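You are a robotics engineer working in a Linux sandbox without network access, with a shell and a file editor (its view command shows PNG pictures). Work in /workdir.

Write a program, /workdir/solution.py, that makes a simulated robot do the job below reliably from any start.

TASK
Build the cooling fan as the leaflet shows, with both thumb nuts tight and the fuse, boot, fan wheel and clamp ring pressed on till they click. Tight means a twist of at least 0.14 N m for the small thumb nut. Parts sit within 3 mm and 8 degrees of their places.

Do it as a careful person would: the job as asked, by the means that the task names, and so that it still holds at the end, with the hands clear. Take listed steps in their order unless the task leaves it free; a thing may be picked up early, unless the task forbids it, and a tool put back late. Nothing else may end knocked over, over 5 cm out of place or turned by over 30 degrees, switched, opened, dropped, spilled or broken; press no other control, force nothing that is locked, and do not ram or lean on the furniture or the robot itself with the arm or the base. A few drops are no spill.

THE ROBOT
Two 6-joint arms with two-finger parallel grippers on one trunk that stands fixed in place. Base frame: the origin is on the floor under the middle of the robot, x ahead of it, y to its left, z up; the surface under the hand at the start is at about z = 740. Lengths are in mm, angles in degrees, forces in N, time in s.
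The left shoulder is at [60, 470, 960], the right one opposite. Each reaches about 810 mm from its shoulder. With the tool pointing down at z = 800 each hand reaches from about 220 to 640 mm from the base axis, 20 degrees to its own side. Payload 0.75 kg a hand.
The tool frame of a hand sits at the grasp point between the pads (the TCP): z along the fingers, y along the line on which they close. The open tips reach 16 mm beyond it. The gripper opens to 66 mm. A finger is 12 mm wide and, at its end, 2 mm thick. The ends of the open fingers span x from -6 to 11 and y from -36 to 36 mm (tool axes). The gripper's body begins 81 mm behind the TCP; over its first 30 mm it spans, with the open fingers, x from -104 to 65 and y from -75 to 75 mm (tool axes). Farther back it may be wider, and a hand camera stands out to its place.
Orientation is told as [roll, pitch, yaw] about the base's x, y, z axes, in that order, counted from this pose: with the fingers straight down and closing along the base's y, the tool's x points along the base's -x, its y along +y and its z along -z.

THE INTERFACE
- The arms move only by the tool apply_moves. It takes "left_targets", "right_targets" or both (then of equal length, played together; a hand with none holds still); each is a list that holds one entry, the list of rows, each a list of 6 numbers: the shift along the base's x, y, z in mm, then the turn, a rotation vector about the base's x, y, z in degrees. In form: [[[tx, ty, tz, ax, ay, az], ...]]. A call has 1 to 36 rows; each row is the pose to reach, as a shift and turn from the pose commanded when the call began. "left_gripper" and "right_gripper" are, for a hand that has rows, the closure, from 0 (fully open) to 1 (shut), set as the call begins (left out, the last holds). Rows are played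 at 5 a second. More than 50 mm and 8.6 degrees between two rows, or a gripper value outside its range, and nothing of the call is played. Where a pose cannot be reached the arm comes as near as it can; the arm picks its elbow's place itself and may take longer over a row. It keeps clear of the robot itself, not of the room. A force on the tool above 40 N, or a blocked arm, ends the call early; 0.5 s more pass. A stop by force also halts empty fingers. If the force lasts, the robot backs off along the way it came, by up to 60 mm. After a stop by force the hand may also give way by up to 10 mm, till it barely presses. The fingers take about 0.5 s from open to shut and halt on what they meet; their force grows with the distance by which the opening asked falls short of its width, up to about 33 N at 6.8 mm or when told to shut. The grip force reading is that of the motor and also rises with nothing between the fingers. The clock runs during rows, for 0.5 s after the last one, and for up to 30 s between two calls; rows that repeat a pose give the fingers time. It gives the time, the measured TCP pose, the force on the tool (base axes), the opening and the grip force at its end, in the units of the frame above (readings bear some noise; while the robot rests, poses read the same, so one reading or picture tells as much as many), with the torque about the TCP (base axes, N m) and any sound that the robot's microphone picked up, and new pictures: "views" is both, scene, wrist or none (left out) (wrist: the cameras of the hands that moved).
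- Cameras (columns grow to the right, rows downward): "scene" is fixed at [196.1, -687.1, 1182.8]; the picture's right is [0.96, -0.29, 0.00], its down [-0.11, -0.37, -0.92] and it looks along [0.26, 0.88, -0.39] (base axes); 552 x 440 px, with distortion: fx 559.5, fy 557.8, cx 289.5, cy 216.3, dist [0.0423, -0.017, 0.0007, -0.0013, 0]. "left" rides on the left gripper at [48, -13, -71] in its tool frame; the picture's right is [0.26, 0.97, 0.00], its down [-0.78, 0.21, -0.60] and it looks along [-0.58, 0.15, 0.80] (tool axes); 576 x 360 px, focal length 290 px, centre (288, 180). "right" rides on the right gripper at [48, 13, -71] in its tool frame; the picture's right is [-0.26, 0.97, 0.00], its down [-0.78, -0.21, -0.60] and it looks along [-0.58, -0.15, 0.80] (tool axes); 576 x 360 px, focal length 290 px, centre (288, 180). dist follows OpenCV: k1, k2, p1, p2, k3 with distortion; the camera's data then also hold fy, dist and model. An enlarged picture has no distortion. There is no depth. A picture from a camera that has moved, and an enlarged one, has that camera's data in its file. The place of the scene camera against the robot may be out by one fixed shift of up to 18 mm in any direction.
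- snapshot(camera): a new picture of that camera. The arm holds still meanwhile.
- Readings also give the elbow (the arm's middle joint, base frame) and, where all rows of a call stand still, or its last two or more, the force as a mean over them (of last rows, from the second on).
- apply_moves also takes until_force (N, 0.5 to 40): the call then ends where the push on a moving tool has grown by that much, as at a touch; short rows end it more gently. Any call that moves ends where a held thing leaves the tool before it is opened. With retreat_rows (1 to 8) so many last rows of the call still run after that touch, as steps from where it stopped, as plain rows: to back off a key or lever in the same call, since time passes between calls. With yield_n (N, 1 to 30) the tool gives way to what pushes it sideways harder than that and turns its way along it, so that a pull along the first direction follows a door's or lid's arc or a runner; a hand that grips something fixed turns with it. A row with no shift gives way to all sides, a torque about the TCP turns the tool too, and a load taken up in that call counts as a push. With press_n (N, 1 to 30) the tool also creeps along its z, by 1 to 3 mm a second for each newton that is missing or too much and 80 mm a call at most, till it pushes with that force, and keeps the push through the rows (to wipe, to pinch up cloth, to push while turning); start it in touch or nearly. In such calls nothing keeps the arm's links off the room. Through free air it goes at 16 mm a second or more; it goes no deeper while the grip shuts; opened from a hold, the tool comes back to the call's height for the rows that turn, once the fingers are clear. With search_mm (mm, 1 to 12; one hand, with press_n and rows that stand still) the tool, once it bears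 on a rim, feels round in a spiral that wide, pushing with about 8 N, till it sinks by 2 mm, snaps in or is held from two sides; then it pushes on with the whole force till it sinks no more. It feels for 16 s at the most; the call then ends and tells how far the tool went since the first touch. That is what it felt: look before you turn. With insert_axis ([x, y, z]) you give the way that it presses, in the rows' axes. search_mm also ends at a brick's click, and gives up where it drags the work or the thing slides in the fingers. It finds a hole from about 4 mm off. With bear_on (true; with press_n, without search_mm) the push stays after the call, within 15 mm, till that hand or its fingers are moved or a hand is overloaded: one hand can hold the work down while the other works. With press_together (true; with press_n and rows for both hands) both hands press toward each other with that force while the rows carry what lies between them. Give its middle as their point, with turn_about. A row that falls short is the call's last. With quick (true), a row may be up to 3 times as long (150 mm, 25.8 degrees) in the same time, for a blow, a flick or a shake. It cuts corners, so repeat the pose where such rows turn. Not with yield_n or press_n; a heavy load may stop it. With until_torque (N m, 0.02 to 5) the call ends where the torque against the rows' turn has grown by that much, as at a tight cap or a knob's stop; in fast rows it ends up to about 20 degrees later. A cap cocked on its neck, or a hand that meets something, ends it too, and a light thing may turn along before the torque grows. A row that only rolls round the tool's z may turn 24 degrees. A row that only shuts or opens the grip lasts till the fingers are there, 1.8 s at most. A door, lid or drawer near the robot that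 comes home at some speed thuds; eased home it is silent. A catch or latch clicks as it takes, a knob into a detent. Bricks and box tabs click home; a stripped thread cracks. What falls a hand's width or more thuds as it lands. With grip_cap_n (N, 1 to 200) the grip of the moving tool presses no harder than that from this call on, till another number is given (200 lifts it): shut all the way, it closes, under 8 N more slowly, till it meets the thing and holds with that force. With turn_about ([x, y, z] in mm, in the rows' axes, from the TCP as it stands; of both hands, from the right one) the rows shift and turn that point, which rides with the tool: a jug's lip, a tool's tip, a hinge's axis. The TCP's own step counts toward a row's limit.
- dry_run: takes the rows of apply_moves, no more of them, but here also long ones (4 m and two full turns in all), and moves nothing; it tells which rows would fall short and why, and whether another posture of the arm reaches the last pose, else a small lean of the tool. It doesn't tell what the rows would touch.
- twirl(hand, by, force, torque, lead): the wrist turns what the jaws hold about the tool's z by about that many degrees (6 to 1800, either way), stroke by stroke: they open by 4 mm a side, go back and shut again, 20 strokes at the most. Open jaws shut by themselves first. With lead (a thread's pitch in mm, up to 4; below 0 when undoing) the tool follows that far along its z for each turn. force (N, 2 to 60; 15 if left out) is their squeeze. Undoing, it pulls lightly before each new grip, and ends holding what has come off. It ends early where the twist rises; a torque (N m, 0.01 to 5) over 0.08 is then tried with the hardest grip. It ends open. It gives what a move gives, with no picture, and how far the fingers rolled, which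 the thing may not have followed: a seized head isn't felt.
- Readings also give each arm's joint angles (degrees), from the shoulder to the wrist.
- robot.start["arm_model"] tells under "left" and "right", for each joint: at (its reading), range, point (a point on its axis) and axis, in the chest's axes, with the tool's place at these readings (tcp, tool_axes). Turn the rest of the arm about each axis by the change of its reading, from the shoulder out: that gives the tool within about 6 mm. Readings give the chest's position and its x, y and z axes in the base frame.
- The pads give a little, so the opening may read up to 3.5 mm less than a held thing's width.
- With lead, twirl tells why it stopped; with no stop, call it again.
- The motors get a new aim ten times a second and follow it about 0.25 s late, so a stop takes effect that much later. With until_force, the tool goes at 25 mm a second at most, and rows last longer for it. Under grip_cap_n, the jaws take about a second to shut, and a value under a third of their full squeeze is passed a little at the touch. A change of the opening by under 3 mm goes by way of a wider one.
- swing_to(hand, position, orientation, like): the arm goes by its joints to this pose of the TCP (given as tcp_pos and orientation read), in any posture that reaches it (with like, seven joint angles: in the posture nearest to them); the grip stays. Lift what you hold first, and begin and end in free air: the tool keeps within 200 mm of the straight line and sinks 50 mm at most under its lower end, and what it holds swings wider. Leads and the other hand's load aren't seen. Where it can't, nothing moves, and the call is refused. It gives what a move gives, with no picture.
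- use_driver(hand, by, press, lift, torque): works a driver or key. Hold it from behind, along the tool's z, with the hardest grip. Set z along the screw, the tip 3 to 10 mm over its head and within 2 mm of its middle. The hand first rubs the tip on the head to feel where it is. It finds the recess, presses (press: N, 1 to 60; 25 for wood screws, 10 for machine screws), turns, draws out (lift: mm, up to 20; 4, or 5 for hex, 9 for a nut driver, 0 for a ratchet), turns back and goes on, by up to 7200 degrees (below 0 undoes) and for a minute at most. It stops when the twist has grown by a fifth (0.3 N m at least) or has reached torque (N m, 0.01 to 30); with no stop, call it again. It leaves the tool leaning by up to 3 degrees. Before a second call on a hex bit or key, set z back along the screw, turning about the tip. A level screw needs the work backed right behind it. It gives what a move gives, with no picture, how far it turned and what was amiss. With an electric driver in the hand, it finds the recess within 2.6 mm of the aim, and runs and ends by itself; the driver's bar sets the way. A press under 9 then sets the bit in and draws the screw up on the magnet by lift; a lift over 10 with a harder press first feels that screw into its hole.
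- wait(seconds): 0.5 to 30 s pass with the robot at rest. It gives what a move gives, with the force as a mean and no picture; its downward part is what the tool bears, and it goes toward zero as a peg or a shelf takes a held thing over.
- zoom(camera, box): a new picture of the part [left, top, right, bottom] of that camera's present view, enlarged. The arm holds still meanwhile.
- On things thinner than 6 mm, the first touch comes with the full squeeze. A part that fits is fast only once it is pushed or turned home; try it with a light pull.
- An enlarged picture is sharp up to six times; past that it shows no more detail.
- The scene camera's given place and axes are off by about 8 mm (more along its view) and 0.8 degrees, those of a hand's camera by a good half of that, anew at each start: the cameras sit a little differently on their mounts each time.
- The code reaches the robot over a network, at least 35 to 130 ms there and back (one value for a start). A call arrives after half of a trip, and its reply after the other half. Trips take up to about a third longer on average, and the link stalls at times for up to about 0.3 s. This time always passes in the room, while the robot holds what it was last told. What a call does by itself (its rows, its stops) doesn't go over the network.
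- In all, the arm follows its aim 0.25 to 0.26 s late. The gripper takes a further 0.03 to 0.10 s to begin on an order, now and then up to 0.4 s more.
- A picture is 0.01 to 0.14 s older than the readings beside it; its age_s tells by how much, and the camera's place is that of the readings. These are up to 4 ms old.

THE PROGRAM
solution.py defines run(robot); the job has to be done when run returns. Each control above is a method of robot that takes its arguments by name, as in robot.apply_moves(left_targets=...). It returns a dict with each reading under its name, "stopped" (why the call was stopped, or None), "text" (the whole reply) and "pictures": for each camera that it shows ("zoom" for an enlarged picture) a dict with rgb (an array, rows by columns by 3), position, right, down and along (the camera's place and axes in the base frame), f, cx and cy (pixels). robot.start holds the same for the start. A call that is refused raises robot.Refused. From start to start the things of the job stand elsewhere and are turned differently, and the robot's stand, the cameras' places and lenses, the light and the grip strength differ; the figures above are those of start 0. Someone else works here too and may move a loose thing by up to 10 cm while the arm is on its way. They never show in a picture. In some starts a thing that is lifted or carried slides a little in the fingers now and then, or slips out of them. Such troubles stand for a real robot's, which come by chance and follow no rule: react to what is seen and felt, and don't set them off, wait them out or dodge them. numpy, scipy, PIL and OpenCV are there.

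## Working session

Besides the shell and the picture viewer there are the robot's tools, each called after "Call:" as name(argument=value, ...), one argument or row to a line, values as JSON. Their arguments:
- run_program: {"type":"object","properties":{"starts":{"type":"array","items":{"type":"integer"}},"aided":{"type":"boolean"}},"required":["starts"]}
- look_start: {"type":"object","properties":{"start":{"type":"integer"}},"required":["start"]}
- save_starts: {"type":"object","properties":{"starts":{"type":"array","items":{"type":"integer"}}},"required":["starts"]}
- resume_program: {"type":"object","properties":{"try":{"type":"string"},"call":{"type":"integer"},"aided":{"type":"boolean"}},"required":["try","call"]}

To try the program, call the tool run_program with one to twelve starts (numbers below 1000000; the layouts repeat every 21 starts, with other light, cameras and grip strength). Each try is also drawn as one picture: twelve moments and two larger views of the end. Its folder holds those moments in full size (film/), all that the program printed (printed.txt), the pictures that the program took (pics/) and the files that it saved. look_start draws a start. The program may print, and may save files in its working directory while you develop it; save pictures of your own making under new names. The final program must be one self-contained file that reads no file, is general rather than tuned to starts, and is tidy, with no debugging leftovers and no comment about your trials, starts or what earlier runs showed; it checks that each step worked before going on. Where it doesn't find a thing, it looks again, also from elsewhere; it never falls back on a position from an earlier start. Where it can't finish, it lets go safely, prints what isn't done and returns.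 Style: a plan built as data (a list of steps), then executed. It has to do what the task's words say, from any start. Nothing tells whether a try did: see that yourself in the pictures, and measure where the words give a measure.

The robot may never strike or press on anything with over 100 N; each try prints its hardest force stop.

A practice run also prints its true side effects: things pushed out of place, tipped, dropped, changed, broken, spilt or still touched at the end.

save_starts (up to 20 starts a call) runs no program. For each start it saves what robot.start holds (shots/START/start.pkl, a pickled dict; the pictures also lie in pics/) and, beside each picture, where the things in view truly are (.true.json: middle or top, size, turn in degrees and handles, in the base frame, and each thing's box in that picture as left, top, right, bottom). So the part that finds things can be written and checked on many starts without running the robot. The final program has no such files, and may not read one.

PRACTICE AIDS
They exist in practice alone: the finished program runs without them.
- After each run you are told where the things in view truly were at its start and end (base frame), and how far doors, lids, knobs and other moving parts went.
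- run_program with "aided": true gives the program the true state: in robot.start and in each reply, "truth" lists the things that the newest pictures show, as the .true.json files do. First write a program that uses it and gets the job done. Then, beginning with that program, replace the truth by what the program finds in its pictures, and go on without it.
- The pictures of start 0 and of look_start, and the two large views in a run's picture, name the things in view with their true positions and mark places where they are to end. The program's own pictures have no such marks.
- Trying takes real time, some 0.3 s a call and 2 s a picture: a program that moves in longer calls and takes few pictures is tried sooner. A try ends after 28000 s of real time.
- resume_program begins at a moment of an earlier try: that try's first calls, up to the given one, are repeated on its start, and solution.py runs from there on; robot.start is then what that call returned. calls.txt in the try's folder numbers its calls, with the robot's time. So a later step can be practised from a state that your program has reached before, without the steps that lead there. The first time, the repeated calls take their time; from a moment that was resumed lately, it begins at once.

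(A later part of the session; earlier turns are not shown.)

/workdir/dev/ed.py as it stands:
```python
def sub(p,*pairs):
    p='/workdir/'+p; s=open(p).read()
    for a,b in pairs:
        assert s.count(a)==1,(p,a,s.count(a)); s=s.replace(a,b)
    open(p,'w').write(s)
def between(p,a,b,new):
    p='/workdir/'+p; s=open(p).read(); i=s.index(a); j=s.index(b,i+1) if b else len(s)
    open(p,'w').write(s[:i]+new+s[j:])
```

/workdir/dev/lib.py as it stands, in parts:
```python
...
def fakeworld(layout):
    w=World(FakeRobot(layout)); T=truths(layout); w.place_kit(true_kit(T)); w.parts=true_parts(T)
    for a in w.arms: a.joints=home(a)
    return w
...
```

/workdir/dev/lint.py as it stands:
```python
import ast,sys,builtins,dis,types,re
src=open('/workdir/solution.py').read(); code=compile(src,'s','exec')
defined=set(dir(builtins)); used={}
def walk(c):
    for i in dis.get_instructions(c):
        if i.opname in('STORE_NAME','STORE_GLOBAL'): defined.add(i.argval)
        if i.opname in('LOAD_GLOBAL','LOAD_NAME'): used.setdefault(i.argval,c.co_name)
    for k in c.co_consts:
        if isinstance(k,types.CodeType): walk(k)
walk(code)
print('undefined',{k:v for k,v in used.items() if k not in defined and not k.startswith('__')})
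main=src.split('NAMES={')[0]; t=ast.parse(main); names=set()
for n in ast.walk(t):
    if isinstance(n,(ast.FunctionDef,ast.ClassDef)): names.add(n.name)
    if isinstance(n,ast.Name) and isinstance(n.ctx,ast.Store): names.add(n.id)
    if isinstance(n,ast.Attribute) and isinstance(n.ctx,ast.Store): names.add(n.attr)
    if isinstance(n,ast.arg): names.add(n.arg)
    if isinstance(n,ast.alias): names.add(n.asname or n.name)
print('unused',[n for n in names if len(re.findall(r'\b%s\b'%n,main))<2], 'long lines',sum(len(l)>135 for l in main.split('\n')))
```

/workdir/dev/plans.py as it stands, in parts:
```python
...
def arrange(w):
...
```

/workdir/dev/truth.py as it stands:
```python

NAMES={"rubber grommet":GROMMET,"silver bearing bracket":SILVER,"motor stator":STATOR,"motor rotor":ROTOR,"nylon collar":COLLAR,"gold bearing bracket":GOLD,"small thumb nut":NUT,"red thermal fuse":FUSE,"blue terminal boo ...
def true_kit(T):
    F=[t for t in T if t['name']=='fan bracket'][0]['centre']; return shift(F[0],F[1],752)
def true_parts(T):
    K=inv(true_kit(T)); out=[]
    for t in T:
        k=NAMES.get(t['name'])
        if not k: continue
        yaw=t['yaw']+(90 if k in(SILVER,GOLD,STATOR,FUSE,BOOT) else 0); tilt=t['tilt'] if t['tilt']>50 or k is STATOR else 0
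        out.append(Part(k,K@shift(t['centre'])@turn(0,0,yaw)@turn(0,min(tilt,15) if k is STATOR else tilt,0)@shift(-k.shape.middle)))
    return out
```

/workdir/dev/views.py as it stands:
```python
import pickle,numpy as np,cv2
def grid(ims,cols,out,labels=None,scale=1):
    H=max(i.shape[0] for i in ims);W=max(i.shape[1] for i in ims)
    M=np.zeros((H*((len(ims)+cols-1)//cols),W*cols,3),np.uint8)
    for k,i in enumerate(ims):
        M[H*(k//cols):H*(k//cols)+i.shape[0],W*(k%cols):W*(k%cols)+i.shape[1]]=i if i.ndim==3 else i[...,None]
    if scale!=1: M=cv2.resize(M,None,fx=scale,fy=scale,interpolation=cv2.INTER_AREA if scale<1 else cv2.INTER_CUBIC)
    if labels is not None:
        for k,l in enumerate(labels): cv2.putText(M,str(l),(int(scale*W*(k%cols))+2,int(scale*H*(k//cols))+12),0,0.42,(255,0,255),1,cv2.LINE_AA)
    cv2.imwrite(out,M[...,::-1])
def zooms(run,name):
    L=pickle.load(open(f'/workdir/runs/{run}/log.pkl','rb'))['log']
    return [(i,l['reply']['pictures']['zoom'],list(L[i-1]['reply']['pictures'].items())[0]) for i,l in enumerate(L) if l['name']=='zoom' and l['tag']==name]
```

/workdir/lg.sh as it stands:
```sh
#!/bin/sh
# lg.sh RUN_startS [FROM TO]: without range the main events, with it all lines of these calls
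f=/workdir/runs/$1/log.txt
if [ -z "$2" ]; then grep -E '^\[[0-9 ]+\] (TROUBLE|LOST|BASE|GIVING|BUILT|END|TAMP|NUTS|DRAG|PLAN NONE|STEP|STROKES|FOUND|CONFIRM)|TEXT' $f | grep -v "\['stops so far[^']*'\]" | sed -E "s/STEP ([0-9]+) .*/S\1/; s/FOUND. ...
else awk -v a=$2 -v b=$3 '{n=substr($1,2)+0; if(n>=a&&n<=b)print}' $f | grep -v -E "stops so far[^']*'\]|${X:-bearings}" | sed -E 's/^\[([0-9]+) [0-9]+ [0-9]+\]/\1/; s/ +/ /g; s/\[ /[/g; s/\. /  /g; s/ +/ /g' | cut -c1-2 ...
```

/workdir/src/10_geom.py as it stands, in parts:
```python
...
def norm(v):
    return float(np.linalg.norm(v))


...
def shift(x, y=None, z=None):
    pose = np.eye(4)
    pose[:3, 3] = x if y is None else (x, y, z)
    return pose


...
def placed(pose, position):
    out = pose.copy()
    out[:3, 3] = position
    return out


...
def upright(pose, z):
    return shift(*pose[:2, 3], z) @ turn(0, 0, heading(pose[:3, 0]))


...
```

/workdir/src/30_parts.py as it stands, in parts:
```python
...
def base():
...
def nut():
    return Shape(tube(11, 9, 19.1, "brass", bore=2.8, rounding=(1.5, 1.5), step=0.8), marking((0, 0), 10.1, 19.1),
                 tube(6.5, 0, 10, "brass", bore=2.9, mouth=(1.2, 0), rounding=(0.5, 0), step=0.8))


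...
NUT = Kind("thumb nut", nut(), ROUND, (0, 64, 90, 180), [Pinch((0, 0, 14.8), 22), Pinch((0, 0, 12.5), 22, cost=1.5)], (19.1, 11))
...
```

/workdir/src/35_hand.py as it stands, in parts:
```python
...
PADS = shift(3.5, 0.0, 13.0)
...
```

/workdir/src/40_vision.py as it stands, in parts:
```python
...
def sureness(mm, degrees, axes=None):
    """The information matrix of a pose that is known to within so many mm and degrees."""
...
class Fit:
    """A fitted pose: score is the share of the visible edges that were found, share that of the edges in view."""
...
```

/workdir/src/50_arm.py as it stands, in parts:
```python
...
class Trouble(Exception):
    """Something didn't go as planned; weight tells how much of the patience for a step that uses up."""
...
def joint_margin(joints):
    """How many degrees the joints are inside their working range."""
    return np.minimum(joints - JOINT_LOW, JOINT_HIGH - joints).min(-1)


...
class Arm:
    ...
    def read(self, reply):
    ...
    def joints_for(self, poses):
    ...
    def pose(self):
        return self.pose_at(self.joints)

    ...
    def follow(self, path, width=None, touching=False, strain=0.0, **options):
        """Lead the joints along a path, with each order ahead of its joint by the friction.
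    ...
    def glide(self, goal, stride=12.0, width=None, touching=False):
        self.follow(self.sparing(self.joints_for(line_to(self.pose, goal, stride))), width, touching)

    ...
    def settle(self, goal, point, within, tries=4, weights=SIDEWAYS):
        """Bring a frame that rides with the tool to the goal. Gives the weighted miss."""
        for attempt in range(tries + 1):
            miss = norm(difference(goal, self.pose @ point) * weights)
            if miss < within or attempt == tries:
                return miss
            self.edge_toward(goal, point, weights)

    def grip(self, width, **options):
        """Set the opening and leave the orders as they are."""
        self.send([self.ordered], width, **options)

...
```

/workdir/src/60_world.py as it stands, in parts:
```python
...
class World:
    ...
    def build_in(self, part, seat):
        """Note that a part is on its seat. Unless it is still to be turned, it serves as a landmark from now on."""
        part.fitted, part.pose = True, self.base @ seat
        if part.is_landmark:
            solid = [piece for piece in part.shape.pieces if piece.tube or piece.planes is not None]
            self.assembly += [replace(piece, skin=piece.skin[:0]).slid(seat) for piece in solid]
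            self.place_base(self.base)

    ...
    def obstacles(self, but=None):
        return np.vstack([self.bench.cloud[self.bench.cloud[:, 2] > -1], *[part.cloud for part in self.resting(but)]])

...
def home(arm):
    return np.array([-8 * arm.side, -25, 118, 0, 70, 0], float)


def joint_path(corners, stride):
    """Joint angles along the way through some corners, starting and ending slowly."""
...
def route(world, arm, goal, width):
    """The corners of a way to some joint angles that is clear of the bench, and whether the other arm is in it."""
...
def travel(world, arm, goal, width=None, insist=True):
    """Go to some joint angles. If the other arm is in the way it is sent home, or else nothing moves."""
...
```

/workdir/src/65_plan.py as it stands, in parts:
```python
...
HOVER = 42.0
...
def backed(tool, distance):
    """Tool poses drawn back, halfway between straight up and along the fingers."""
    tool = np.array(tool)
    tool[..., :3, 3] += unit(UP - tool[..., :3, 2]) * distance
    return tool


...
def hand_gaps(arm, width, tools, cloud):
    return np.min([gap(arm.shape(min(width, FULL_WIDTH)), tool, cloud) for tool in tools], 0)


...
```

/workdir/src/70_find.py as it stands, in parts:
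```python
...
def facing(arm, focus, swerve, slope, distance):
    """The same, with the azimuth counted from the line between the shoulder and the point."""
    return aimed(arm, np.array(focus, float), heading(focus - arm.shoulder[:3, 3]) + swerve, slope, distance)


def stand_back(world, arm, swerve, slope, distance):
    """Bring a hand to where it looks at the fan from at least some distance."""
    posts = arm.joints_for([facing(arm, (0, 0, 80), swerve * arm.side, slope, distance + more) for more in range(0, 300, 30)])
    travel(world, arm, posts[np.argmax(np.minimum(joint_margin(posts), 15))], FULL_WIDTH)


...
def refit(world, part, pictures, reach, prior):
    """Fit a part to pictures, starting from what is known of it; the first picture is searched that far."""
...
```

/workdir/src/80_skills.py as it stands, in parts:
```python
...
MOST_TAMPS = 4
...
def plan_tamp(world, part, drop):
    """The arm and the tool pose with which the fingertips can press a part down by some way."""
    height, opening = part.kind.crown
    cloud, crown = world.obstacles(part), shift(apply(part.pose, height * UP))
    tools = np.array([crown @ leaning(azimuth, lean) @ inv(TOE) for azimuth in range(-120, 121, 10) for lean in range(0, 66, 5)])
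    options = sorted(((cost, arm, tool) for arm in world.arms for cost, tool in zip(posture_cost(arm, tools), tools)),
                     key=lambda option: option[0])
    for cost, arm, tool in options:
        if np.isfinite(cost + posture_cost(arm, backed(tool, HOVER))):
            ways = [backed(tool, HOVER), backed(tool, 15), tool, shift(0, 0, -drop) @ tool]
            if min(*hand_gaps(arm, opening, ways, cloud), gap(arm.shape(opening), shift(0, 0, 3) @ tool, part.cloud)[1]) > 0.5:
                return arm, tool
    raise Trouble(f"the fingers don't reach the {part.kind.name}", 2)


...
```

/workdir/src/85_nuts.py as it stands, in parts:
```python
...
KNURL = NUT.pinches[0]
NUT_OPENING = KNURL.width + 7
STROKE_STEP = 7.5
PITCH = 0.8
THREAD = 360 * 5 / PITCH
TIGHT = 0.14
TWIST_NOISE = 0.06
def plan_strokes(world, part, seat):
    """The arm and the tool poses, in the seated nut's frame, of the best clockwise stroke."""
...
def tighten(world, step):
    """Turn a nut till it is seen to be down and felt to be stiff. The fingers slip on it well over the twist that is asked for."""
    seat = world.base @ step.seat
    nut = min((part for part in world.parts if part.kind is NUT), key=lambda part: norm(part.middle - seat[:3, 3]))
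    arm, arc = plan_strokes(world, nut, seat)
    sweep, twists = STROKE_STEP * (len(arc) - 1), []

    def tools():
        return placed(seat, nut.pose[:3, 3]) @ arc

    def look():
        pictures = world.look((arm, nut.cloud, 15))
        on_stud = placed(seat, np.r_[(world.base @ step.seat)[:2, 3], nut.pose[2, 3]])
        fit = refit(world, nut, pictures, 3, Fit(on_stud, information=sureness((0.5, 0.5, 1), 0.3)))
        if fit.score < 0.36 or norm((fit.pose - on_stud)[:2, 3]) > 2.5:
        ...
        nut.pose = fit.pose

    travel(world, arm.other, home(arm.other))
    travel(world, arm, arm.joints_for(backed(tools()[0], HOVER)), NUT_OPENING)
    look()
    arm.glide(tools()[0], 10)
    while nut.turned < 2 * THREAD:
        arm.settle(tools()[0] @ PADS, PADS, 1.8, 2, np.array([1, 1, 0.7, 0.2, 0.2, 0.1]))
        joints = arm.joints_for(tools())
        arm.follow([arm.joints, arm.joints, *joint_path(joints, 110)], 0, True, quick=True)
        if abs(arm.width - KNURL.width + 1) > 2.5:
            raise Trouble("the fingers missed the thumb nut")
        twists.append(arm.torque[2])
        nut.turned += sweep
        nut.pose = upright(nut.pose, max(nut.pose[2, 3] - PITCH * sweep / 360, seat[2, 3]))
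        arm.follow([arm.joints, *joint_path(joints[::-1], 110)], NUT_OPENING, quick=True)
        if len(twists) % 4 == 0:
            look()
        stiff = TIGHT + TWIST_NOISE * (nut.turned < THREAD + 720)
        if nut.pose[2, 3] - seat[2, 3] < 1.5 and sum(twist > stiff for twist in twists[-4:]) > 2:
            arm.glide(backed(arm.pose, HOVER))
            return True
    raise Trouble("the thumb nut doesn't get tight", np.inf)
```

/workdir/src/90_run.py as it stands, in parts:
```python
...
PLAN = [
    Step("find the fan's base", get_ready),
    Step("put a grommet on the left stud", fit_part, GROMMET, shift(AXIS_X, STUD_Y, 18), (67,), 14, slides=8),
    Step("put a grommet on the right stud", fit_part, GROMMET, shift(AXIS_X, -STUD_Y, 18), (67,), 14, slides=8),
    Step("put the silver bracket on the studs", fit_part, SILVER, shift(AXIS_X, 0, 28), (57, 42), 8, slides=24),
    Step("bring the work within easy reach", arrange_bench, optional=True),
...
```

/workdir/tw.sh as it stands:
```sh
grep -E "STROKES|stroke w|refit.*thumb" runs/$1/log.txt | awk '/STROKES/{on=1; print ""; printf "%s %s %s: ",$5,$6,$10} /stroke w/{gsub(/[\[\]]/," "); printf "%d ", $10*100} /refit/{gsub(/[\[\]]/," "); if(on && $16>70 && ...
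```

```bash
cd /workdir/dev; export OMP_NUM_THREADS=1; python - <<'EOF'
from lib import *
for L in (3,18,2):
  w=fakeworld(L)
  for arm in w.arms:
    for swerve, slope, distance in ((-15, 44, 370), (20, 38, 330), (0, 30, 280),(0,36,400)):
        posts = arm.joints_for([facing(arm, (0, 0, 80), swerve * arm.side, slope, distance + more) for more in range(0, 300, 30)])
        print(L,arm.name,swerve,slope,joint_margin(posts).round().astype(int), posts[-1].round().astype(int))
EOF
```

```text
3 left -15 44 [42 38 35 31 26 22 17 12  7  2] [  6 -18  79 -14 118  52]
3 left 20 38 [47 42 37 33 29 26 23 20 19 17] [-74 -28 102  11  92 -54]
3 left 0 30 [30 32 34 31 25 19 13  7  1 -4] [-19 -49 131 -13  76  20]
3 left 0 36 [30 25 20 15 11  7  3  0 -3 -5] [ -8 -50 107 -14 109  24]
3 right -15 44 [-16 -16 -16 -16 -16 -16 -16 -16 -16 -16] [ 32  32  11  15 132 -29]
3 right 20 38 [-11   8  17  23  28  32  34  35  32  30] [72  8 65 -5 90 33]
3 right 0 30 [20 31 38 44 48 49 49 49 43 38] [ 47  -7 101  10  63 -14]
3 right 0 36 [35 41 45 45 43 41 38 36 32 29] [ 46 -14  85   9  91 -10]
18 left -15 44 [37 35 32 29 26 22 18 13  9  4] [ -4  -8  69 -13 116  44]
18 left 20 38 [52 54 50 46 42 38 35 32 29 27] [-65 -18  94   8  88 -45]
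18 left 0 30 [34 35 36 38 38 32 27 21 16 10] [-25 -35 124 -11  68  17]
18 left 0 36 [43 38 33 28 24 20 16 12  9  6] [-22 -39 103 -11  99  14]
18 right -15 44 [-16 -16 -16 -16 -16 -16 -14 -11 -16 -16] [ 27  31  11  16 132 -29]
18 right 20 38 [-1 12 20 26 30 34 36 35 33 30] [67  7 66 -5 90 34]
18 right 0 30 [23 33 39 45 48 48 49 48 43 37] [ 42  -8 102  10  63 -14]
18 right 0 36 [37 42 47 45 43 41 39 36 32 29] [ 41 -14  86   9  91 -10]
2 left -15 44 [ 7 13 18 20 18 15 12  9  5  1] [-21  11  45 -13 119  36]
2 left 20 38 [31 37 41 44 46 44 41 39 35 32] [-66  -2  78   6  88 -37]
2 left 0 30 [37 43 43 43 44 45 44 39 33 28] [-38 -17 111 -10  63  15]
2 left 0 36 [53 52 50 46 41 37 33 29 25 22] [-36 -23  93  -9  93  11]
2 right -15 44 [33 31 29 26 23 20 17 13  8  4] [ 13   0  61  13 116 -40]
2 right 20 38 [48 53 54 52 49 46 42 39 36 32] [ 65 -11  88  -7  88  41]
2 right 0 30 [38 38 39 40 41 40 34 29 24 18] [ 31 -27 119  11  65 -16]
2 right 0 36 [51 46 41 36 31 27 23 19 16 13] [ 29 -32 100  10  96 -12]
```

```bash
cd /workdir; python - <<'EOF'
exec(open('/workdir/dev/ed.py').read())
sub('src/70_find.py',('''    """Bring a hand to where it looks at the fan from at least some distance."""
    posts = arm.joints_for([facing(arm, (0, 0, 80), swerve * arm.side, slope, distance + more) for more in range(0, 300, 30)])
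''','''    """Bring a hand to where it looks at the fan: from farther off, and then more straight on, where its reach calls for that."""
    posts = arm.joints_for([facing(arm, (0, 0, 80), share * swerve * arm.side, 32 + share * (slope - 32), distance + more)
                            for share in (1, 0.7, 0.4, 0) for more in range(0, 300, 30)])
'''))
sub('src/85_nuts.py',('''        joints = arm.joints_for(tools())
''','''        sweep = len(arc) - 1 - is_down() * (len(twists) % 3)
        joints = arm.joints_for(tools()[:sweep + 1])
'''),
('''    sweep, twists = STROKE_STEP * (len(arc) - 1), []
''','''    twists = []

    def is_down():
        return nut.pose[2, 3] - seat[2, 3] < 1.5 and nut.turned > THREAD / 2
'''),
('''        nut.turned += sweep
        nut.pose = upright(nut.pose, max(nut.pose[2, 3] - PITCH * sweep / 360, seat[2, 3]))
''','''        nut.turned += sweep * STROKE_STEP
        nut.pose = upright(nut.pose, max(nut.pose[2, 3] - PITCH * sweep * STROKE_STEP / 360, seat[2, 3]))
'''),
('''        stiff = TIGHT + TWIST_NOISE * (nut.turned < THREAD + 720)
        if nut.pose[2, 3] - seat[2, 3] < 1.5 and sum(twist > stiff for twist in twists[-4:]) > 2:
''','''        recent, stiff = (twists[-5:], TIGHT + TWIST_NOISE) if nut.turned < THREAD + 720 else (twists[len(twists) * 2 // 3:], TIGHT)
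        if is_down() and sum(twist > stiff for twist in recent) > 2:
'''),
('''    """Turn a nut till it is seen to be down and felt to be stiff. The fingers slip on it well over the twist that is asked for."""
''','''    """Turn a nut till it is seen to be down and felt to be stiff. The fingers slip on it well over the twist that is asked for.

    The twist is felt where a stroke ends, which the last strokes do at different places on the knurl.
    """
'''))
EOF
sed -n 33,85p src/85_nuts.py; for r in 035_start9 036_start11 038_start2 038_start32 039_start14 039_start16; do echo $r; sh tw.sh $r; done
```

```text
def tighten(world, step):
    """Turn a nut till it is seen to be down and felt to be stiff. The fingers slip on it well over the twist that is asked for.

    The twist is felt where a stroke ends, which the last strokes do at different places on the knurl.
    """
    seat = world.base @ step.seat
    nut = min((part for part in world.parts if part.kind is NUT), key=lambda part: norm(part.middle - seat[:3, 3]))
    arm, arc = plan_strokes(world, nut, seat)
    twists = []

    def is_down():
        return nut.pose[2, 3] - seat[2, 3] < 1.5 and nut.turned > THREAD / 2

    def tools():
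        return placed(seat, nut.pose[:3, 3]) @ arc

    def look():
        pictures = world.look((arm, nut.cloud, 15))
        on_stud = placed(seat, np.r_[(world.base @ step.seat)[:2, 3], nut.pose[2, 3]])
        fit = refit(world, nut, pictures, 3, Fit(on_stud, information=sureness((0.5, 0.5, 1), 0.3)))
        if fit.score < 0.36 or norm((fit.pose - on_stud)[:2, 3]) > 2.5:
            raise Trouble("the thumb nut isn't seen on its stud")
        nut.pose = fit.pose

    travel(world, arm.other, home(arm.other))
    travel(world, arm, arm.joints_for(backed(tools()[0], HOVER)), NUT_OPENING)
    look()
    arm.glide(tools()[0], 10)
    while nut.turned < 2 * THREAD:
        arm.settle(tools()[0] @ PADS, PADS, 1.8, 2, np.array([1, 1, 0.7, 0.2, 0.2, 0.1]))
        sweep = len(arc) - 1 - is_down() * (len(twists) % 3)
        joints = arm.joints_for(tools()[:sweep + 1])
        arm.follow([arm.joints, arm.joints, *joint_path(joints, 110)], 0, True, quick=True)
        if abs(arm.width - KNURL.width + 1) > 2.5:
            raise Trouble("the fingers missed the thumb nut")
        twists.append(arm.torque[2])
        nut.turned += sweep * STROKE_STEP
        nut.pose = upright(nut.pose, max(nut.pose[2, 3] - PITCH * sweep * STROKE_STEP / 360, seat[2, 3]))
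        arm.follow([arm.joints, *joint_path(joints[::-1], 110)], NUT_OPENING, quick=True)
        if len(twists) % 4 == 0:
            look()
        recent, stiff = (twists[-5:], TIGHT + TWIST_NOISE) if nut.turned < THREAD + 720 else (twists[len(twists) * 2 // 3:], TIGHT)
        if is_down() and sum(twist > stiff for twist in recent) > 2:
            arm.glide(backed(arm.pose, HOVER))
            return True
    raise Trouble("the thumb nut doesn't get tight", np.inf)
035_start9

left 12 30: (z79.2) 9 13 9 13 (z78.5) 1 6 11 8 (z77.8) 8 11 8 8 (z77.7) 8 12 3 7 (z76.7) 9 9 3 7 (z75.9) 6 8 11 11 (z75.1) 7 13 28 28 (z74.9) (z79.) 
right 13 25: (z79.8) 8 9 3 6 (z79.3) 6 8 6 9 (z78.3) 10 7 10 10 (z77.) 2 7 9 9 (z76.1) 4 6 8 5 (z75.3) 7 5 6 27 (z74.5) 23 25 
left 14 30: (z74.4) 28 31 
036_start11

left 17 25: (z79.3) 13 9 11 10 (z78.) 14 8 10 -6 (z76.8) 8 14 8 7 (z75.6) 9 12 2 7 (z74.6) 7 24 32 31 (z74.) (z79.) (z79.) 
right 15 25: (z77.9) 8 9 5 5 (z77.1) 6 14 10 6 (z76.3) 7 7 8 6 (z75.3) 5 9 5 2 (z74.3) 8 3 6 11 (z73.4) 14 17 16 19 (z73.4) 20 19 23 26 (z73.4) 25 
038_start2

left 8 35: (z78.7) 10 6 8 7 (z78.3) 11 12 9 8 (z77.9) 7 7 9 6 (z77.4) 9 7 8 9 (z76.9) 8 7 5 9 (z76.3) 6 9 9 10 (z75.8) 7 7 10 7 (z75.4) 6 13 7 9 (z74.9) 9 7 8 6 (z74.4) 7 12 8 9 (z74.) 22 31 33 (z78.5) (z78.9) 
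right 13 30: (z78.9) 8 10 9 7 (z78.3) 7 -1 8 8 (z77.5) 9 5 7 6 (z76.7) 10 8 6 7 (z75.9) 8 7 10 10 (z75.1) 7 12 8 17 (z74.2) 22 17 20 16 (z74.2) 15 6 12 16 (z74.2) 13 17 15 
038_start32

left 17 30: (z78.9) 15 9 10 14 (z77.6) 13 11 15 11 (z76.3) 13 13 12 13 (z75.1) 9 9 14 13 (z74.2) 13 34 39 43 (z73.7) (z78.9) (z78.7) 
right 15 25: (z77.8) 6 4 6 7 (z77.3) 8 7 12 9 (z76.4) 9 7 8 8 (z75.5) 6 7 5 11 (z74.5) 12 9 7 5 (z73.5) 37 28 28 
039_start14

left 13 30: (z79.3) 7 8 7 3 (z78.5) 13 7 8 5 (z77.7) 10 12 10 4 (z76.7) 12 11 8 9 (z75.7) 7 6 12 12 (z74.8) 9 8 11 22 (z74.3) 31 35 (z78.6) (z78.6) 
right 17 30: (z78.) 8 10 8 7 (z77.1) -7 3 8 6 (z76.1) 12 11 6 7 (z75.) 0 8 3 4 (z73.9) 7 10 23 18 (z73.4) 31 34 
039_start16

left 17 25: (z78.8) 10 13 10 7 (z77.5) 10 7 8 7 (z76.5) 10 4 8 9 (z75.3) 4 8 10 8 (z74.2) 10 28 4 12 (z73.6) 18 4 9 12 (z73.6) 10 9 13 11 (z73.7) 13 8 11 12 (z73.7) 18 20 16 (z79.) (z78.6) 
left 5 20: (z79.1) 7 3 4 8 (z78.5) 2 7 6 7 (z78.2) 3 6 4 6 (z77.9) 6 8 6 9 (z77.7) 5 5 6 6 (z77.3) 5 6 8 4 (z77.) 7 12 6 9 (z76.8) 3 8 7 8 (z76.6) 6 4 4 5 (z76.2) 5 6 7 6 (z76.) 6 7 7 8 (z75.7) 5 11 4 4 (z75.4) -1 4 4 2 (z75.3) 3 2 5 1 (z74.9) 2 4 -5 6 (z74.5) 4 7 7 7 (z74.4) 7 9 9 6 (z74.1) 6 8 8 16 (z73.9) 9 20 23 22 (z73.8) 26 
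```

```bash
cd /workdir; python - <<'EOF'
exec(open('/workdir/dev/ed.py').read())
between('src/85_nuts.py','def tighten(world, step):',None,'''def tighten(world, step):
    """Turn a nut till it is seen to be down and felt to be stiff. The fingers slip on it well over the twist that is asked for.

    The twist is felt where a stroke ends, which the last strokes do at different places on the knurl.
    """
    seat = world.base @ step.seat
    nut = min((part for part in world.parts if part.kind is NUT), key=lambda part: norm(part.middle - seat[:3, 3]))
    arm, arc = plan_strokes(world, nut, seat)
    twists = []

    def tools():
        return placed(seat, nut.pose[:3, 3]) @ arc

    def look():
        pictures = world.look((arm, nut.cloud, 15))
        on_stud = placed(seat, np.r_[(world.base @ step.seat)[:2, 3], nut.pose[2, 3]])
        fit = refit(world, nut, pictures, 3, Fit(on_stud, information=sureness((0.5, 0.5, 1), 0.3)))
        if fit.score < 0.36 or norm((fit.pose - on_stud)[:2, 3]) > 2.5:
            raise Trouble("the thumb nut isn't seen on its stud")
        nut.pose = fit.pose

    travel(world, arm.other, home(arm.other))
    travel(world, arm, arm.joints_for(backed(tools()[0], HOVER)), NUT_OPENING)
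    look()
    arm.glide(tools()[0], 10)
    while nut.turned < 2.5 * THREAD:
        is_down = nut.pose[2, 3] - seat[2, 3] < 1.5
        sweep = len(arc) - 1 - is_down * (len(twists) % 3)
        arm.settle(tools()[0] @ PADS, PADS, 1.8, 2, np.array([1, 1, 0.7, 0.2, 0.2, 0.1]))
        joints = arm.joints_for(tools()[:sweep + 1])
        arm.follow([arm.joints, arm.joints, *joint_path(joints, 110)], 0, True, quick=True)
        if abs(arm.width - KNURL.width + 1) > 2.5:
            raise Trouble("the fingers missed the thumb nut")
        twists.append(arm.torque[2])
        nut.turned += sweep * STROKE_STEP
        nut.pose = upright(nut.pose, max(nut.pose[2, 3] - PITCH * sweep * STROKE_STEP / 360, seat[2, 3]))
        count, stiff = (5, TIGHT + TWIST_NOISE) if nut.turned < THREAD + 720 else (12, TIGHT)
        if is_down and sum(twist > stiff for twist in twists[-count:-1]) > 1 and twists[-1] > stiff:
            arm.grip(NUT_OPENING)
            arm.glide(backed(arm.pose, HOVER))
            return True
        arm.follow([arm.joints, *joint_path(joints[::-1], 110)], NUT_OPENING, quick=True)
        if len(twists) % 4 == 0:
            look()
    raise Trouble("the thumb nut doesn't get tight", np.inf)
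''')
EOF
./build.sh dev/truth.py dev/harness.py; python dev/lint.py; tail -3 src/85_nuts.py
cat > dev/reach.py <<'EOF'
import sys,time
from lib import *
import lib
from plans import arrange
S=sys.modules[World.__module__]
def ftravel(world,arm,goal,width=None,insist=True):
    if joint_margin(goal)<-3: raise Trouble('reach')
    corners,clash=route(world,arm,goal,max(arm.width,width or 0))
    if clash:
        if not insist: return False
        if not ftravel(world,arm.other,home(arm.other),insist=False): raise Trouble('clash')
    arm.joints=np.array(goal); arm.width=width or arm.width; return True
S.travel=ftravel
for L in map(int,sys.argv[1:]):
    w=fakeworld(L); out=[]
    def attempt(tag,f):
        try: return f()
        except Trouble as e: out.append('!!%s:%s'%(tag,e))
    for arm in w.arms: arm.joints=home(arm)
    for arm in w.arms:
        for a in ((-15, 44, 370), (20, 38, 330), (0, 30, 280)):
            attempt('cal',lambda:stand_back(w,arm,*a))
            if joint_margin(arm.joints)<12: out.append('cal%d'%joint_margin(arm.joints))
        arm.joints=home(arm)
    for st in PLAN:
        if st.action is arrange_bench: arrange(w)
        if st.action is tighten:
            r=attempt('strokes',lambda:plan_strokes(w,p,w.base@st.seat)); p.pose=w.base@st.seat
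            if r:
                arm,arc=r; out.append('str%s%d'%(arm.name[0],len(arc)))
                arm.other.joints=home(arm.other)
                for k in (0,-1,-3):
                    T=w.base@st.seat@arc[k]; m=joint_margin(arm.joints_for(backed(T,HOVER))); g=min(hand_gaps(arm,NUT_OPENING,[backed(T,d) for d in (0,5,12,25,42)],w.obstacles(p)))
                    if m<1 or g<1.5: out.append('(%d m%d g%.1f)'%(k,m,g))
        if not st.gates: continue
        p=[p for p in w.parts if p.kind is st.kind and not p.fitted][0]
        p.pose=w.base@st.seat
        r=attempt('tamp'+st.kind.name[:4],lambda:plan_tamp(w,p,2))
        w.build_in(p,st.seat)
    for arm in w.arms: arm.joints=home(arm)
    for arm in w.arms: attempt('end',lambda:stand_back(w,arm,0,36,400))
    print(L,*out,flush=True)
EOF
cd dev; export OMP_NUM_THREADS=1; (python reach.py 0 1 2 3 4 > /tmp/p1.txt 2>&1 &  python reach.py 5 8 16 18 19 > /tmp/p2.txt 2>&1; wait); cat /tmp/p1.txt /tmp/p2.txt
```

```text
2903 solution.py
undefined {}
unused [] long lines 4
        if len(twists) % 4 == 0:
            look()
    raise Trouble("the thumb nut doesn't get tight", np.inf)
0 !!tamproto:the fingers don't reach the rotor strl24 (-1 m-9 g2.7) strl13 (-1 m-3 g8.1)
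1 !!tamproto:the fingers don't reach the rotor strl10 strr16
2 !!tamproto:the fingers don't reach the rotor strl11 strr13
3 !!tamproto:the fingers don't reach the rotor strl20 (-1 m-2 g9.6) strl10 (-1 m0 g10.0)
4 !!tamproto:the fingers don't reach the rotor strl19 (-1 m-1 g10.0) strr12
5 !!tamproto:the fingers don't reach the rotor strl13 strr15
8 !!tamproto:the fingers don't reach the rotor strl17 strr16
16 !!tamproto:the fingers don't reach the rotor strl17 (-1 m-3 g10.0) strl6
18 !!tamproto:the fingers don't reach the rotor strl15 (-1 m0 g10.0) strl5
19 !!tamproto:the fingers don't reach the rotor strl16 (-1 m0 g10.1) strr7
```

```bash
cd /workdir; python - <<'EOF'
exec(open('/workdir/dev/ed.py').read())
sub('src/85_nuts.py',('''        if is_down and sum(twist > stiff for twist in twists[-count:-1]) > 1 and twists[-1] > stiff:
            arm.grip(NUT_OPENING)
            arm.glide(backed(arm.pose, HOVER))
            return True
        arm.follow([arm.joints, *joint_path(joints[::-1], 110)], NUT_OPENING, quick=True)
''','''        is_tight = is_down and sum(twist > stiff for twist in twists[-count:]) > 2 and twists[-1] > stiff
        arm.follow([*[arm.joints] * (6 if is_tight else 1), *joint_path(joints[::-1], 110)], NUT_OPENING, quick=True)
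        if is_tight:
            arm.glide(backed(arm.pose, HOVER))
            return True
'''))
sub('src/80_skills.py',("shift(0, 0, -drop) @ tool]","shift(0, 0, 1 - drop) @ tool]"),
('''    raise Trouble(f"the fingers don't reach the {part.kind.name}", 2)''','''    part.tamps = MOST_TAMPS
    raise Trouble(f"the fingertips don't reach the {part.kind.name}", 2)'''),
("ways = [backed(tool, HOVER), backed(tool, 15), tool, shift","ways = [backed(tool, HOVER), backed(tool, 15), shift(0, 0, 1) @ tool, shift"))
sub('dev/reach.py',("for k in (0,-1,-3):","for k in (0,):"),("        p.pose=w.base@st.seat\n        r=attempt('tamp'+st.kind.name[:4],lambda:plan_tamp(w,p,2))","        for d in (0,3,9):\n            p.pose=shift(0,0,d)@w.base@st.seat\n            r=attempt('tamp%d'%d+st.kind.name[:4],lambda:plan_tamp(w,p,d))"))
EOF
./build.sh dev/truth.py dev/harness.py; python dev/lint.py
cd dev; export OMP_NUM_THREADS=1; (python reach.py 0 1 2 3 4 > /tmp/p1.txt 2>&1 &  python reach.py 5 8 16 18 19 > /tmp/p2.txt 2>&1; wait); cat /tmp/p1.txt /tmp/p2.txt
```

```text
2904 solution.py
undefined {}
unused [] long lines 4
0 strl24 strl13
1 strl10 strr16
2 strl11 strr13
3 strl20 strl10
4 strl19 strr12
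5 strl13 strr15
8 strl17 strr16
16 strl17 strl6
18 strl15 strl5
19 strl16 strr7
```

Call:
run_program(
  starts=[3,18,17,5],
  aided=true,
)

```text
start 3: the program ran to its end; ended at 1406 s after 1205 calls; force stops 0; side effects: none; picture: runs/041_start3/film.png
truly, at the start (base frame, mm): rubber grommet middle [539.0, 274.0, 757.0], turned -32.0 degrees; rubber grommet middle [503.0, 449.0, 748.0], turned 1.0 degrees; silver bearing bracket middle [297.0, 394.0, 746.0], turned 106.0 degrees; motor stator middle [383.0, 301.0, 761.0], turned -13.0 degrees; motor rotor middle [625.0, 504.0, 755.0], turned -177.0 degrees; nylon collar middle [667.0, 226.0, 756.0], turned 32.0 degrees; gold bearing bracket middle [403.0, 191.0, 758.0], turned -31.0 degrees; small thumb nut middle [405.0, 131.0, 751.0], turned -102.0 degrees; small thumb nut middle [381.0, 76.0, 749.0], turned -15.0 degrees; red thermal fuse middle [593.0, -101.0, 760.0], turned -179.0 degrees; blue terminal boot middle [367.0, -106.0, 748.0], turned -95.0 degrees; fan wheel middle [597.0, -9.0, 773.0], turned -48.0 degrees; clamp ring middle [575.0, -171.0, 744.0], turned 74.0 degrees; fan bracket middle [562.0, 160.0, 794.0], turned -90.0 degrees; fan job board middle [555.0, 160.0, 752.0], turned -90.0 degrees
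truly, at the end (base frame, mm): rubber grommet middle [551.0, 128.0, 775.0], turned -39.0 degrees; rubber grommet middle [551.0, 191.0, 775.0], turned -74.0 degrees; silver bearing bracket middle [551.0, 160.0, 786.0], turned -91.0 degrees; motor stator middle [567.0, 159.0, 803.0], turned -91.0 degrees; motor rotor middle [550.0, 160.0, 823.0], turned 123.0 degrees; nylon collar middle [551.0, 160.0, 813.0], turned 20.0 degrees; gold bearing bracket middle [550.0, 160.0, 818.0], turned 90.0 degrees; small thumb nut middle [551.0, 192.0, 835.0], turned -151.0 degrees; small thumb nut middle [550.0, 128.0, 835.0], turned -36.0 degrees; red thermal fuse middle [588.0, 170.0, 824.0], turned -91.0 degrees; blue terminal boot middle [588.0, 148.0, 824.0], turned -93.0 degrees; fan wheel middle [550.0, 159.0, 862.0], turned -12.0 degrees; clamp ring middle [550.0, 159.0, 879.0], turned 145.0 degrees; fan bracket middle [563.0, 160.0, 794.0], turned -90.0 degrees; fan job board middle [555.0, 160.0, 752.0], turned -90.0 degrees
built

start 18: the program ran to its end; ended at 1583 s after 1362 calls; force stops 0; side effects: none; picture: runs/041_start18/film.png
truly, at the start (base frame, mm): rubber grommet middle [491.0, 205.0, 757.0], turned 35.0 degrees; rubber grommet middle [637.0, 250.0, 757.0], turned 157.0 degrees; silver bearing bracket middle [594.0, 378.0, 758.0], turned 35.0 degrees; motor stator middle [415.0, 219.0, 758.0], turned -83.0 degrees; motor rotor middle [398.0, 319.0, 755.0], turned -87.0 degrees; nylon collar middle [419.0, -42.0, 744.0], turned -16.0 degrees; gold bearing bracket middle [514.0, 23.0, 762.0], turned 91.0 degrees; small thumb nut middle [419.0, 138.0, 749.0], turned -153.0 degrees; small thumb nut middle [620.0, -139.0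, 761.0], turned 2.0 degrees; red thermal fuse middle [457.0, 149.0, 748.0], turned 32.0 degrees; blue terminal boot middle [521.0, 82.0, 760.0], turned -142.0 degrees; fan wheel middle [727.0, -145.0, 772.0], turned 21.0 degrees; clamp ring middle [357.0, -35.0, 744.0], turned -49.0 degrees; fan bracket middle [612.0, 110.0, 794.0], turned -90.0 degrees; fan job board middle [605.0, 110.0, 752.0], turned -90.0 degrees
truly, at the end (base frame, mm): rubber grommet middle [583.0, 92.0, 775.0], turned 140.0 degrees; rubber grommet middle [574.0, 156.0, 775.0], turned -173.0 degrees; silver bearing bracket middle [579.0, 125.0, 786.0], turned -81.0 degrees; motor stator middle [595.0, 127.0, 803.0], turned -82.0 degrees; motor rotor middle [578.0, 125.0, 823.0], turned 50.0 degrees; nylon collar middle [578.0, 125.0, 813.0], turned 9.0 degrees; gold bearing bracket middle [578.0, 125.0, 818.0], turned 98.0 degrees; small thumb nut middle [574.0, 156.0, 835.0], turned 179.0 degrees; small thumb nut middle [583.0, 93.0, 835.0], turned 2.0 degrees; red thermal fuse middle [614.0, 141.0, 824.0], turned -84.0 degrees; blue terminal boot middle [617.0, 119.0, 824.0], turned -82.0 degrees; fan wheel middle [578.0, 124.0, 863.0], turned 1.0 degrees; clamp ring middle [578.0, 124.0, 879.0], turned -41.0 degrees; fan bracket middle [590.0, 126.0, 794.0], turned -82.0 degrees; fan job board middle [605.0, 110.0, 752.0], turned -90.0 degrees
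built

start 17: the program ran to its end; ended at 195 s after 147 calls; force stops 0; side effects: none; picture: runs/041_start17/film.png
truly, at the start (base frame, mm): rubber grommet middle [443.0, 318.0, 757.0], turned 86.0 degrees; rubber grommet middle [545.0, 209.0, 757.0], turned -6.0 degrees; silver bearing bracket middle [548.0, 400.0, 756.0], turned -72.0 degrees; motor stator middle [587.0, 280.0, 772.0], turned -155.0 degrees; motor rotor middle [340.0, 302.0, 781.0], turned 117.0 degrees; nylon collar middle [258.0, 128.0, 744.0], turned -51.0 degrees; gold bearing bracket middle [375.0, -21.0, 762.0], turned 102.0 degrees; small thumb nut middle [366.0, 72.0, 761.0], turned -52.0 degrees; small thumb nut middle [319.0, 167.0, 749.0], turned 28.0 degrees; red thermal fuse middle [411.0, 114.0, 760.0], turned 174.0 degrees; blue terminal boot middle [320.0, -43.0, 748.0], turned 163.0 degrees; fan wheel middle [591.0, -144.0, 772.0], turned 35.0 degrees; clamp ring middle [380.0, -179.0, 750.0], turned 22.0 degrees; fan bracket middle [512.0, 110.0, 794.0], turned -90.0 degrees; fan job board middle [505.0, 110.0, 752.0], turned -90.0 degrees
truly, at the end (base frame, mm): rubber grommet middle [443.0, 318.0, 757.0], turned 86.0 degrees; rubber grommet middle [545.0, 209.0, 757.0], turned -6.0 degrees; silver bearing bracket middle [548.0, 400.0, 756.0], turned -72.0 degrees; motor stator middle [587.0, 280.0, 772.0], turned -155.0 degrees; motor rotor middle [340.0, 302.0, 781.0], turned 117.0 degrees; nylon collar middle [258.0, 128.0, 744.0], turned -51.0 degrees; gold bearing bracket middle [375.0, -21.0, 762.0], turned 102.0 degrees; small thumb nut middle [366.0, 72.0, 761.0], turned -52.0 degrees; small thumb nut middle [319.0, 167.0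, 749.0], turned 28.0 degrees; red thermal fuse middle [411.0, 114.0, 760.0], turned 174.0 degrees; blue terminal boot middle [320.0, -43.0, 748.0], turned 163.0 degrees; fan wheel middle [591.0, -144.0, 772.0], turned 35.0 degrees; clamp ring middle [380.0, -179.0, 750.0], turned 22.0 degrees; fan bracket middle [512.0, 110.0, 794.0], turned -90.0 degrees; fan job board middle [505.0, 110.0, 752.0], turned -90.0 degrees
giving up find the fan's base the left hand doesn't see the fan's base

start 5: the program ran to its end; ended at 520 s after 511 calls; force stops 3, the hardest at 40 N; side effects: fan stator is still touched; picture: runs/041_start5/film.png
truly, at the start (base frame, mm): rubber grommet middle [454.0, -57.0, 757.0], turned -126.0 degrees; rubber grommet middle [417.0, 360.0, 745.0], turned -168.0 degrees; silver bearing bracket middle [353.0, 49.0, 746.0], turned -111.0 degrees; motor stator middle [622.0, 220.0, 772.0], turned -90.0 degrees; motor rotor middle [642.0, 364.0, 755.0], turned -177.0 degrees; nylon collar middle [579.0, 321.0, 744.0], turned 98.0 degrees; gold bearing bracket middle [547.0, 134.0, 762.0], turned 42.0 degrees; small thumb nut middle [654.0, -106.0, 761.0], turned -156.0 degrees; small thumb nut middle [421.0, 137.0, 761.0], turned 82.0 degrees; red thermal fuse middle [540.0, -112.0, 760.0], turned 104.0 degrees; blue terminal boot middle [438.0, -292.0, 748.0], turned 107.0 degrees; fan wheel middle [620.0, -190.0, 772.0], turned -90.0 degrees; clamp ring middle [575.0, -280.0, 744.0], turned -180.0 degrees; fan bracket middle [562.0, 10.0, 794.0], turned -90.0 degrees; fan job board middle [555.0, 10.0, 752.0], turned -90.0 degrees
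truly, at the end (base frame, mm): rubber grommet middle [514.0, 31.0, 775.0], turned -119.0 degrees; rubber grommet middle [505.0, -32.0, 775.0], turned -89.0 degrees; silver bearing bracket middle [510.0, 0.0, 786.0], turned -98.0 degrees; motor stator middle [535.0, -6.0, 904.0], turned -98.0 degrees; motor rotor middle [642.0, 364.0, 755.0], turned -177.0 degrees; gold bearing bracket middle [547.0, 134.0, 762.0], turned 42.0 degrees; small thumb nut middle [385.0, 11.0, 749.0], turned 167.0 degrees; small thumb nut middle [421.0, 137.0, 761.0], turned 82.0 degrees; red thermal fuse middle [540.0, -112.0, 760.0], turned 104.0 degrees; blue terminal boot middle [438.0, -292.0, 748.0], turned 107.0 degrees; fan wheel middle [619.0, -190.0, 772.0], turned -90.0 degrees; clamp ring middle [575.0, -280.0, 744.0], turned -180.0 degrees; fan bracket middle [521.0, -2.0, 794.0], turned -98.0 degrees; fan job board middle [555.0, 10.0, 752.0], turned -90.0 degrees; fan leaflet middle [808.0, 35.0, 873.0], turned -88.0 degrees
giving up put the stator on the studs the arms are in each other's way
aborted at put the stator on the studs
```

```bash
cd /workdir; for s in 3 18 5; do echo == $s; N=90 ./lg.sh 041_start$s; sh tw.sh 041_start$s; done; X='zzz' N=14 ./lg.sh 041_start17 0 30
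```

```text
== 3
0 S0|23 S1|136 CONFIRM silver bracket [-265.  234.   -8.] True 0.66|136 MISSING []|141 LOST grommet [-23. 114.   5.]|141 ("the grommet isn't where it was") ['fit_part', 'pick', 'grasp', 'look', 'keep_in_sight']|209 S2|249 MISSING []|306 S3|366 S4|367 DRAG over -35 None [0. 0. 0.] base [1.  0.5] -0.0|400 DRAG over -35 None [0. 0. 0.] base [1.  0.5] -0.0|400 S5|455 S6|504 S7|566 S8|637 S9|686 S10|687 STROKES left 20 az 0..-142 lean 15|743 NUTS [(192, -151.0, 826.0), (76, -15.0, 740.0)]|743 S11|790 S12|791 STROKES left 10 az -37..-105 lean 10|894 NUTS [(192, -152.0, 826.0), (128, -36.0, 826.0)]|894 S13|980 ['heard: snap']|992 S14|1037 ['heard: snap']|1056 S15|1106 ['heard: snap']|1115 S16|1193 ['heard: snap']|1201 BUILT|1205 END sim 1533 pic 185 cpu 194|

left 20 15: (z78.9) 9 11 8 6 (z77.4) 7 7 10 11 (z76.) 10 9 8 8 (z74.8) -5 10 8 37 (z73.9) 35 24 (z78.8) (z78.9) 
left 10 10: (z79.1) 8 6 6 7 (z78.2) 9 10 5 9 (z77.6) 6 6 8 7 (z77.) 7 9 9 7 (z76.4) 7 6 10 7 (z75.8) 7 5 5 3 (z75.2) 7 3 5 7 (z74.7) 6 6 6 10 (z74.2) 6 37 23 33 
== 18
0 S0|23 S1|128 MISSING []|184 S2|239 BASE MOVED [-3.8  0.3] 0.4|239 S3|265 BASE MOVED [ 1.5 -0.2] 0.0|301 S4|302 DRAG over 31 left [-28.  18.   0.] base [ 1.6 -0.3] -0.0|337 DRAG over 31 left [-28.  18.   0.] base [ 1.6 -0.3] -0.0|370 DRAG over 31 left [-28.  18.   0.] base [ 1.6 -0.3] -0.0|384 BASE MOVED [-19.6  16.9] 9.6|385 DRAG over 3 None [0. 0. 0.] base [-19.6  16.9] 9.6|385 S5|445 S6|496 S7|556 S8|618 S9|667 S10|668 STROKES left 16 az 0..-112 lean 15|747 NUTS [(158, 179.0, 826.0), (-139, 2.0, 752.0)]|747 S11|805 BASE MOVED [-20.9  16.6] 9.3|827 S12|828 STROKES left 6 az -67..-105 lean 40|1017 NUTS [(156, 178.0, 826.0), (93, 2.0, 826.0)]|1017 S13|1062 ['heard: snap']|1074 S14|1080 LOST boot [-299. -100.   -4.]|1080 ("the boot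 isn't where it was") ['fit_part', 'pick', 'grasp', 'look', 'keep_in_sight']|1122 MISSING []|1198 ['heard: snap']|1215 S15|1293 ['heard: snap']|1301 S16|1344 ['heard: snap']|1358 BUILT|1362 END sim 1846 pic 189 cpu 173|

left 16 15: (z79.1) 7 9 11 8 (z78.1) 7 7 11 7 (z77.) 8 2 3 9 (z75.9) 9 6 7 6 (z74.7) 10 3 7 13 (z73.9) 24 15 17 30 (z73.9) 30 (z78.9) (z79.) 
left 6 40: (z79.4) 14 14 14 15 (z79.) 15 9 16 11 (z78.6) 17 10 18 15 (z78.3) 15 13 14 12 (z77.9) 11 15 13 17 (z77.6) 19 11 16 13 (z77.3) 13 14 16 15 (z77.) 12 18 16 11 (z76.7) 15 14 13 13 (z76.4) 14 15 11 18 (z76.) 11 17 14 17 (z75.7) 14 11 12 13 (z75.4) 15 15 12 15 (z75.1) 11 10 15 13 (z74.8) 8 17 13 9 (z74.6) 26 28 37 
== 5
0 S0|23 S1|128 MISSING []|183 S2|239 S3|252 ['stopped in row 3 (left hand): the held thing left the tool; the commanded pose is now the measured one']|252 ('the left arm was stopped: stopped in row 3 (left hand): the held thing left the tool; the commanded pose is now the measured one') ['fit_part', |253 LOST silver bracket [-209.   38.    3.]|295 MISSING []|354 S4|355 DRAG over 34 right [-40. -21.   0.] base [-0.1  0.1] -0.1|370 BASE MOVED [-31.1 -24.1] -13.7|371 DRAG over 8 left [-13.  11.   0.] base [-31.1 -24.1] -13.7|402 DRAG over 8 left [-13.  11.   0.] base [-31.1 -24.1] -13.7|416 DRAG over 1 None [0. 0. 0.] base [-41.6 -12.6] -10.2|416 S5|465 ['left hand out of reach, approached as far as the arm can: row 3 (row 3: the arm would meet the other arm; short by 6.0 mm and 0.0 degrees)']|465 ('the left arm was stopped: out of reach') ['fit_part', 'descend', 'slide_down', 'lower', 'wiggle', 'follow', 'send']|474 ['stopped in row 7 (left hand): the force on the tool passed its limit at 40 N (the readings are from after the stop); the commanded pose is now t|474 ('the left arm was stopped: stopped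 in row 7 (left hand): the force on the tool passed its limit at 40 N (the readings are from after the stop); t|479 ['stopped in row 5 (left hand): the force on the tool passed its limit at 40 N (the readings are from after the stop); the commanded pose is now t|479 ('the left arm was stopped: stopped in row 5 (left hand): the force on the tool passed its limit at 40 N (the readings are from after the stop); t|485 ['stopped in row 4 (left hand): the force on the tool passed its limit at 40 N (the readings are from after the stop); the commanded pose is now t|485 ('the left arm was stopped: stopped in row 4 (left hand): the force on the tool passed its limit at 40 N (the readings are from after the stop); t|495 ('the stator has slid in the fingers') ['fit_part', 'arrive', 'make_sure']|498 ("the arms are in each other's way") ['fit_part', 'put_down', 'travel']|500 ("the arms are in each other's way") ['fit_part', 'put_down', 'travel']|502 ("the arms are in each other's way") ['fit_part', 'put_down', 'travel']|504 ("the arms are in each other's way") ['fit_part', 'put_down', 'travel']|506 ("the arms are in each other's way") ['fit_part', 'put_down', 'travel']|508 ("the arms are in each other's way") ['fit_part', 'put_down', 'travel']|509 GIVING UP the arms are in each other's way|509 ("the arms are in each other's way") ['withdraw', 'put_away', 'put_down', 'travel']|510 ("the arms are in each other's way") ['withdraw', 'put_away', 'put_down', 'travel']|511 ("the arms are in each other's way") ['withdraw', 'put_away', 'put_down', 'travel']|511 END sim 445 pic 90 cpu 95|

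0 STEP 0 find the fan's base
4 travel left [-25 6 90 -11 79 35.] True
7 travel left [-48 4 102 2 56 -24.] True
10 travel left [-34 7 112 -14 39 20.] True
12 bearings left None [0 0 0 0 0 0.]
12 bearings left None [0 0 0 0 0 0.]
12 bearings left None [0 0 0 0 0 0.]
12 TROUBLE Trouble("the left hand doesn't see the fan's base") ['carry_out', 'action', 'get_ready', 'calibrate']
17 travel left [-26 7 91 -11 77 35.] True
20 travel left [-48 6 102 2 55 -25.] True
23 travel left [-35 8 111 -14 37 19.] True
25 bearings left None [0 0 0 0 0 0.]
25 bearings left None [0 0 0 0 0 0.]
25 bearings left None [0 0 0 0 0 0.]
```

```bash
cd /workdir; ls runs/041_start17/pics | head -12; python - <<'EOF'
import cv2,glob,numpy as np
f=sorted(glob.glob('/workdir/runs/041_start17/pics/*.png'))[:7]
print([x.split('/')[-1] for x in f])
ims=[cv2.resize(cv2.imread(x),(576,360)) for x in f[-4:]]
cv2.imwrite('/tmp/a.png',np.vstack([np.hstack(ims[:2]),np.hstack(ims[2:])]))
EOF
```

```text
000_left.json
000_left.png
000_right.json
000_right.png
000_scene.json
000_scene.png
003_zoom.json
003_zoom.png
007_left.json
007_left.png
010_left.json
010_left.png
['000_left.png', '000_right.png', '000_scene.png', '003_zoom.png', '007_left.png', '010_left.png', '014_left.png']
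```

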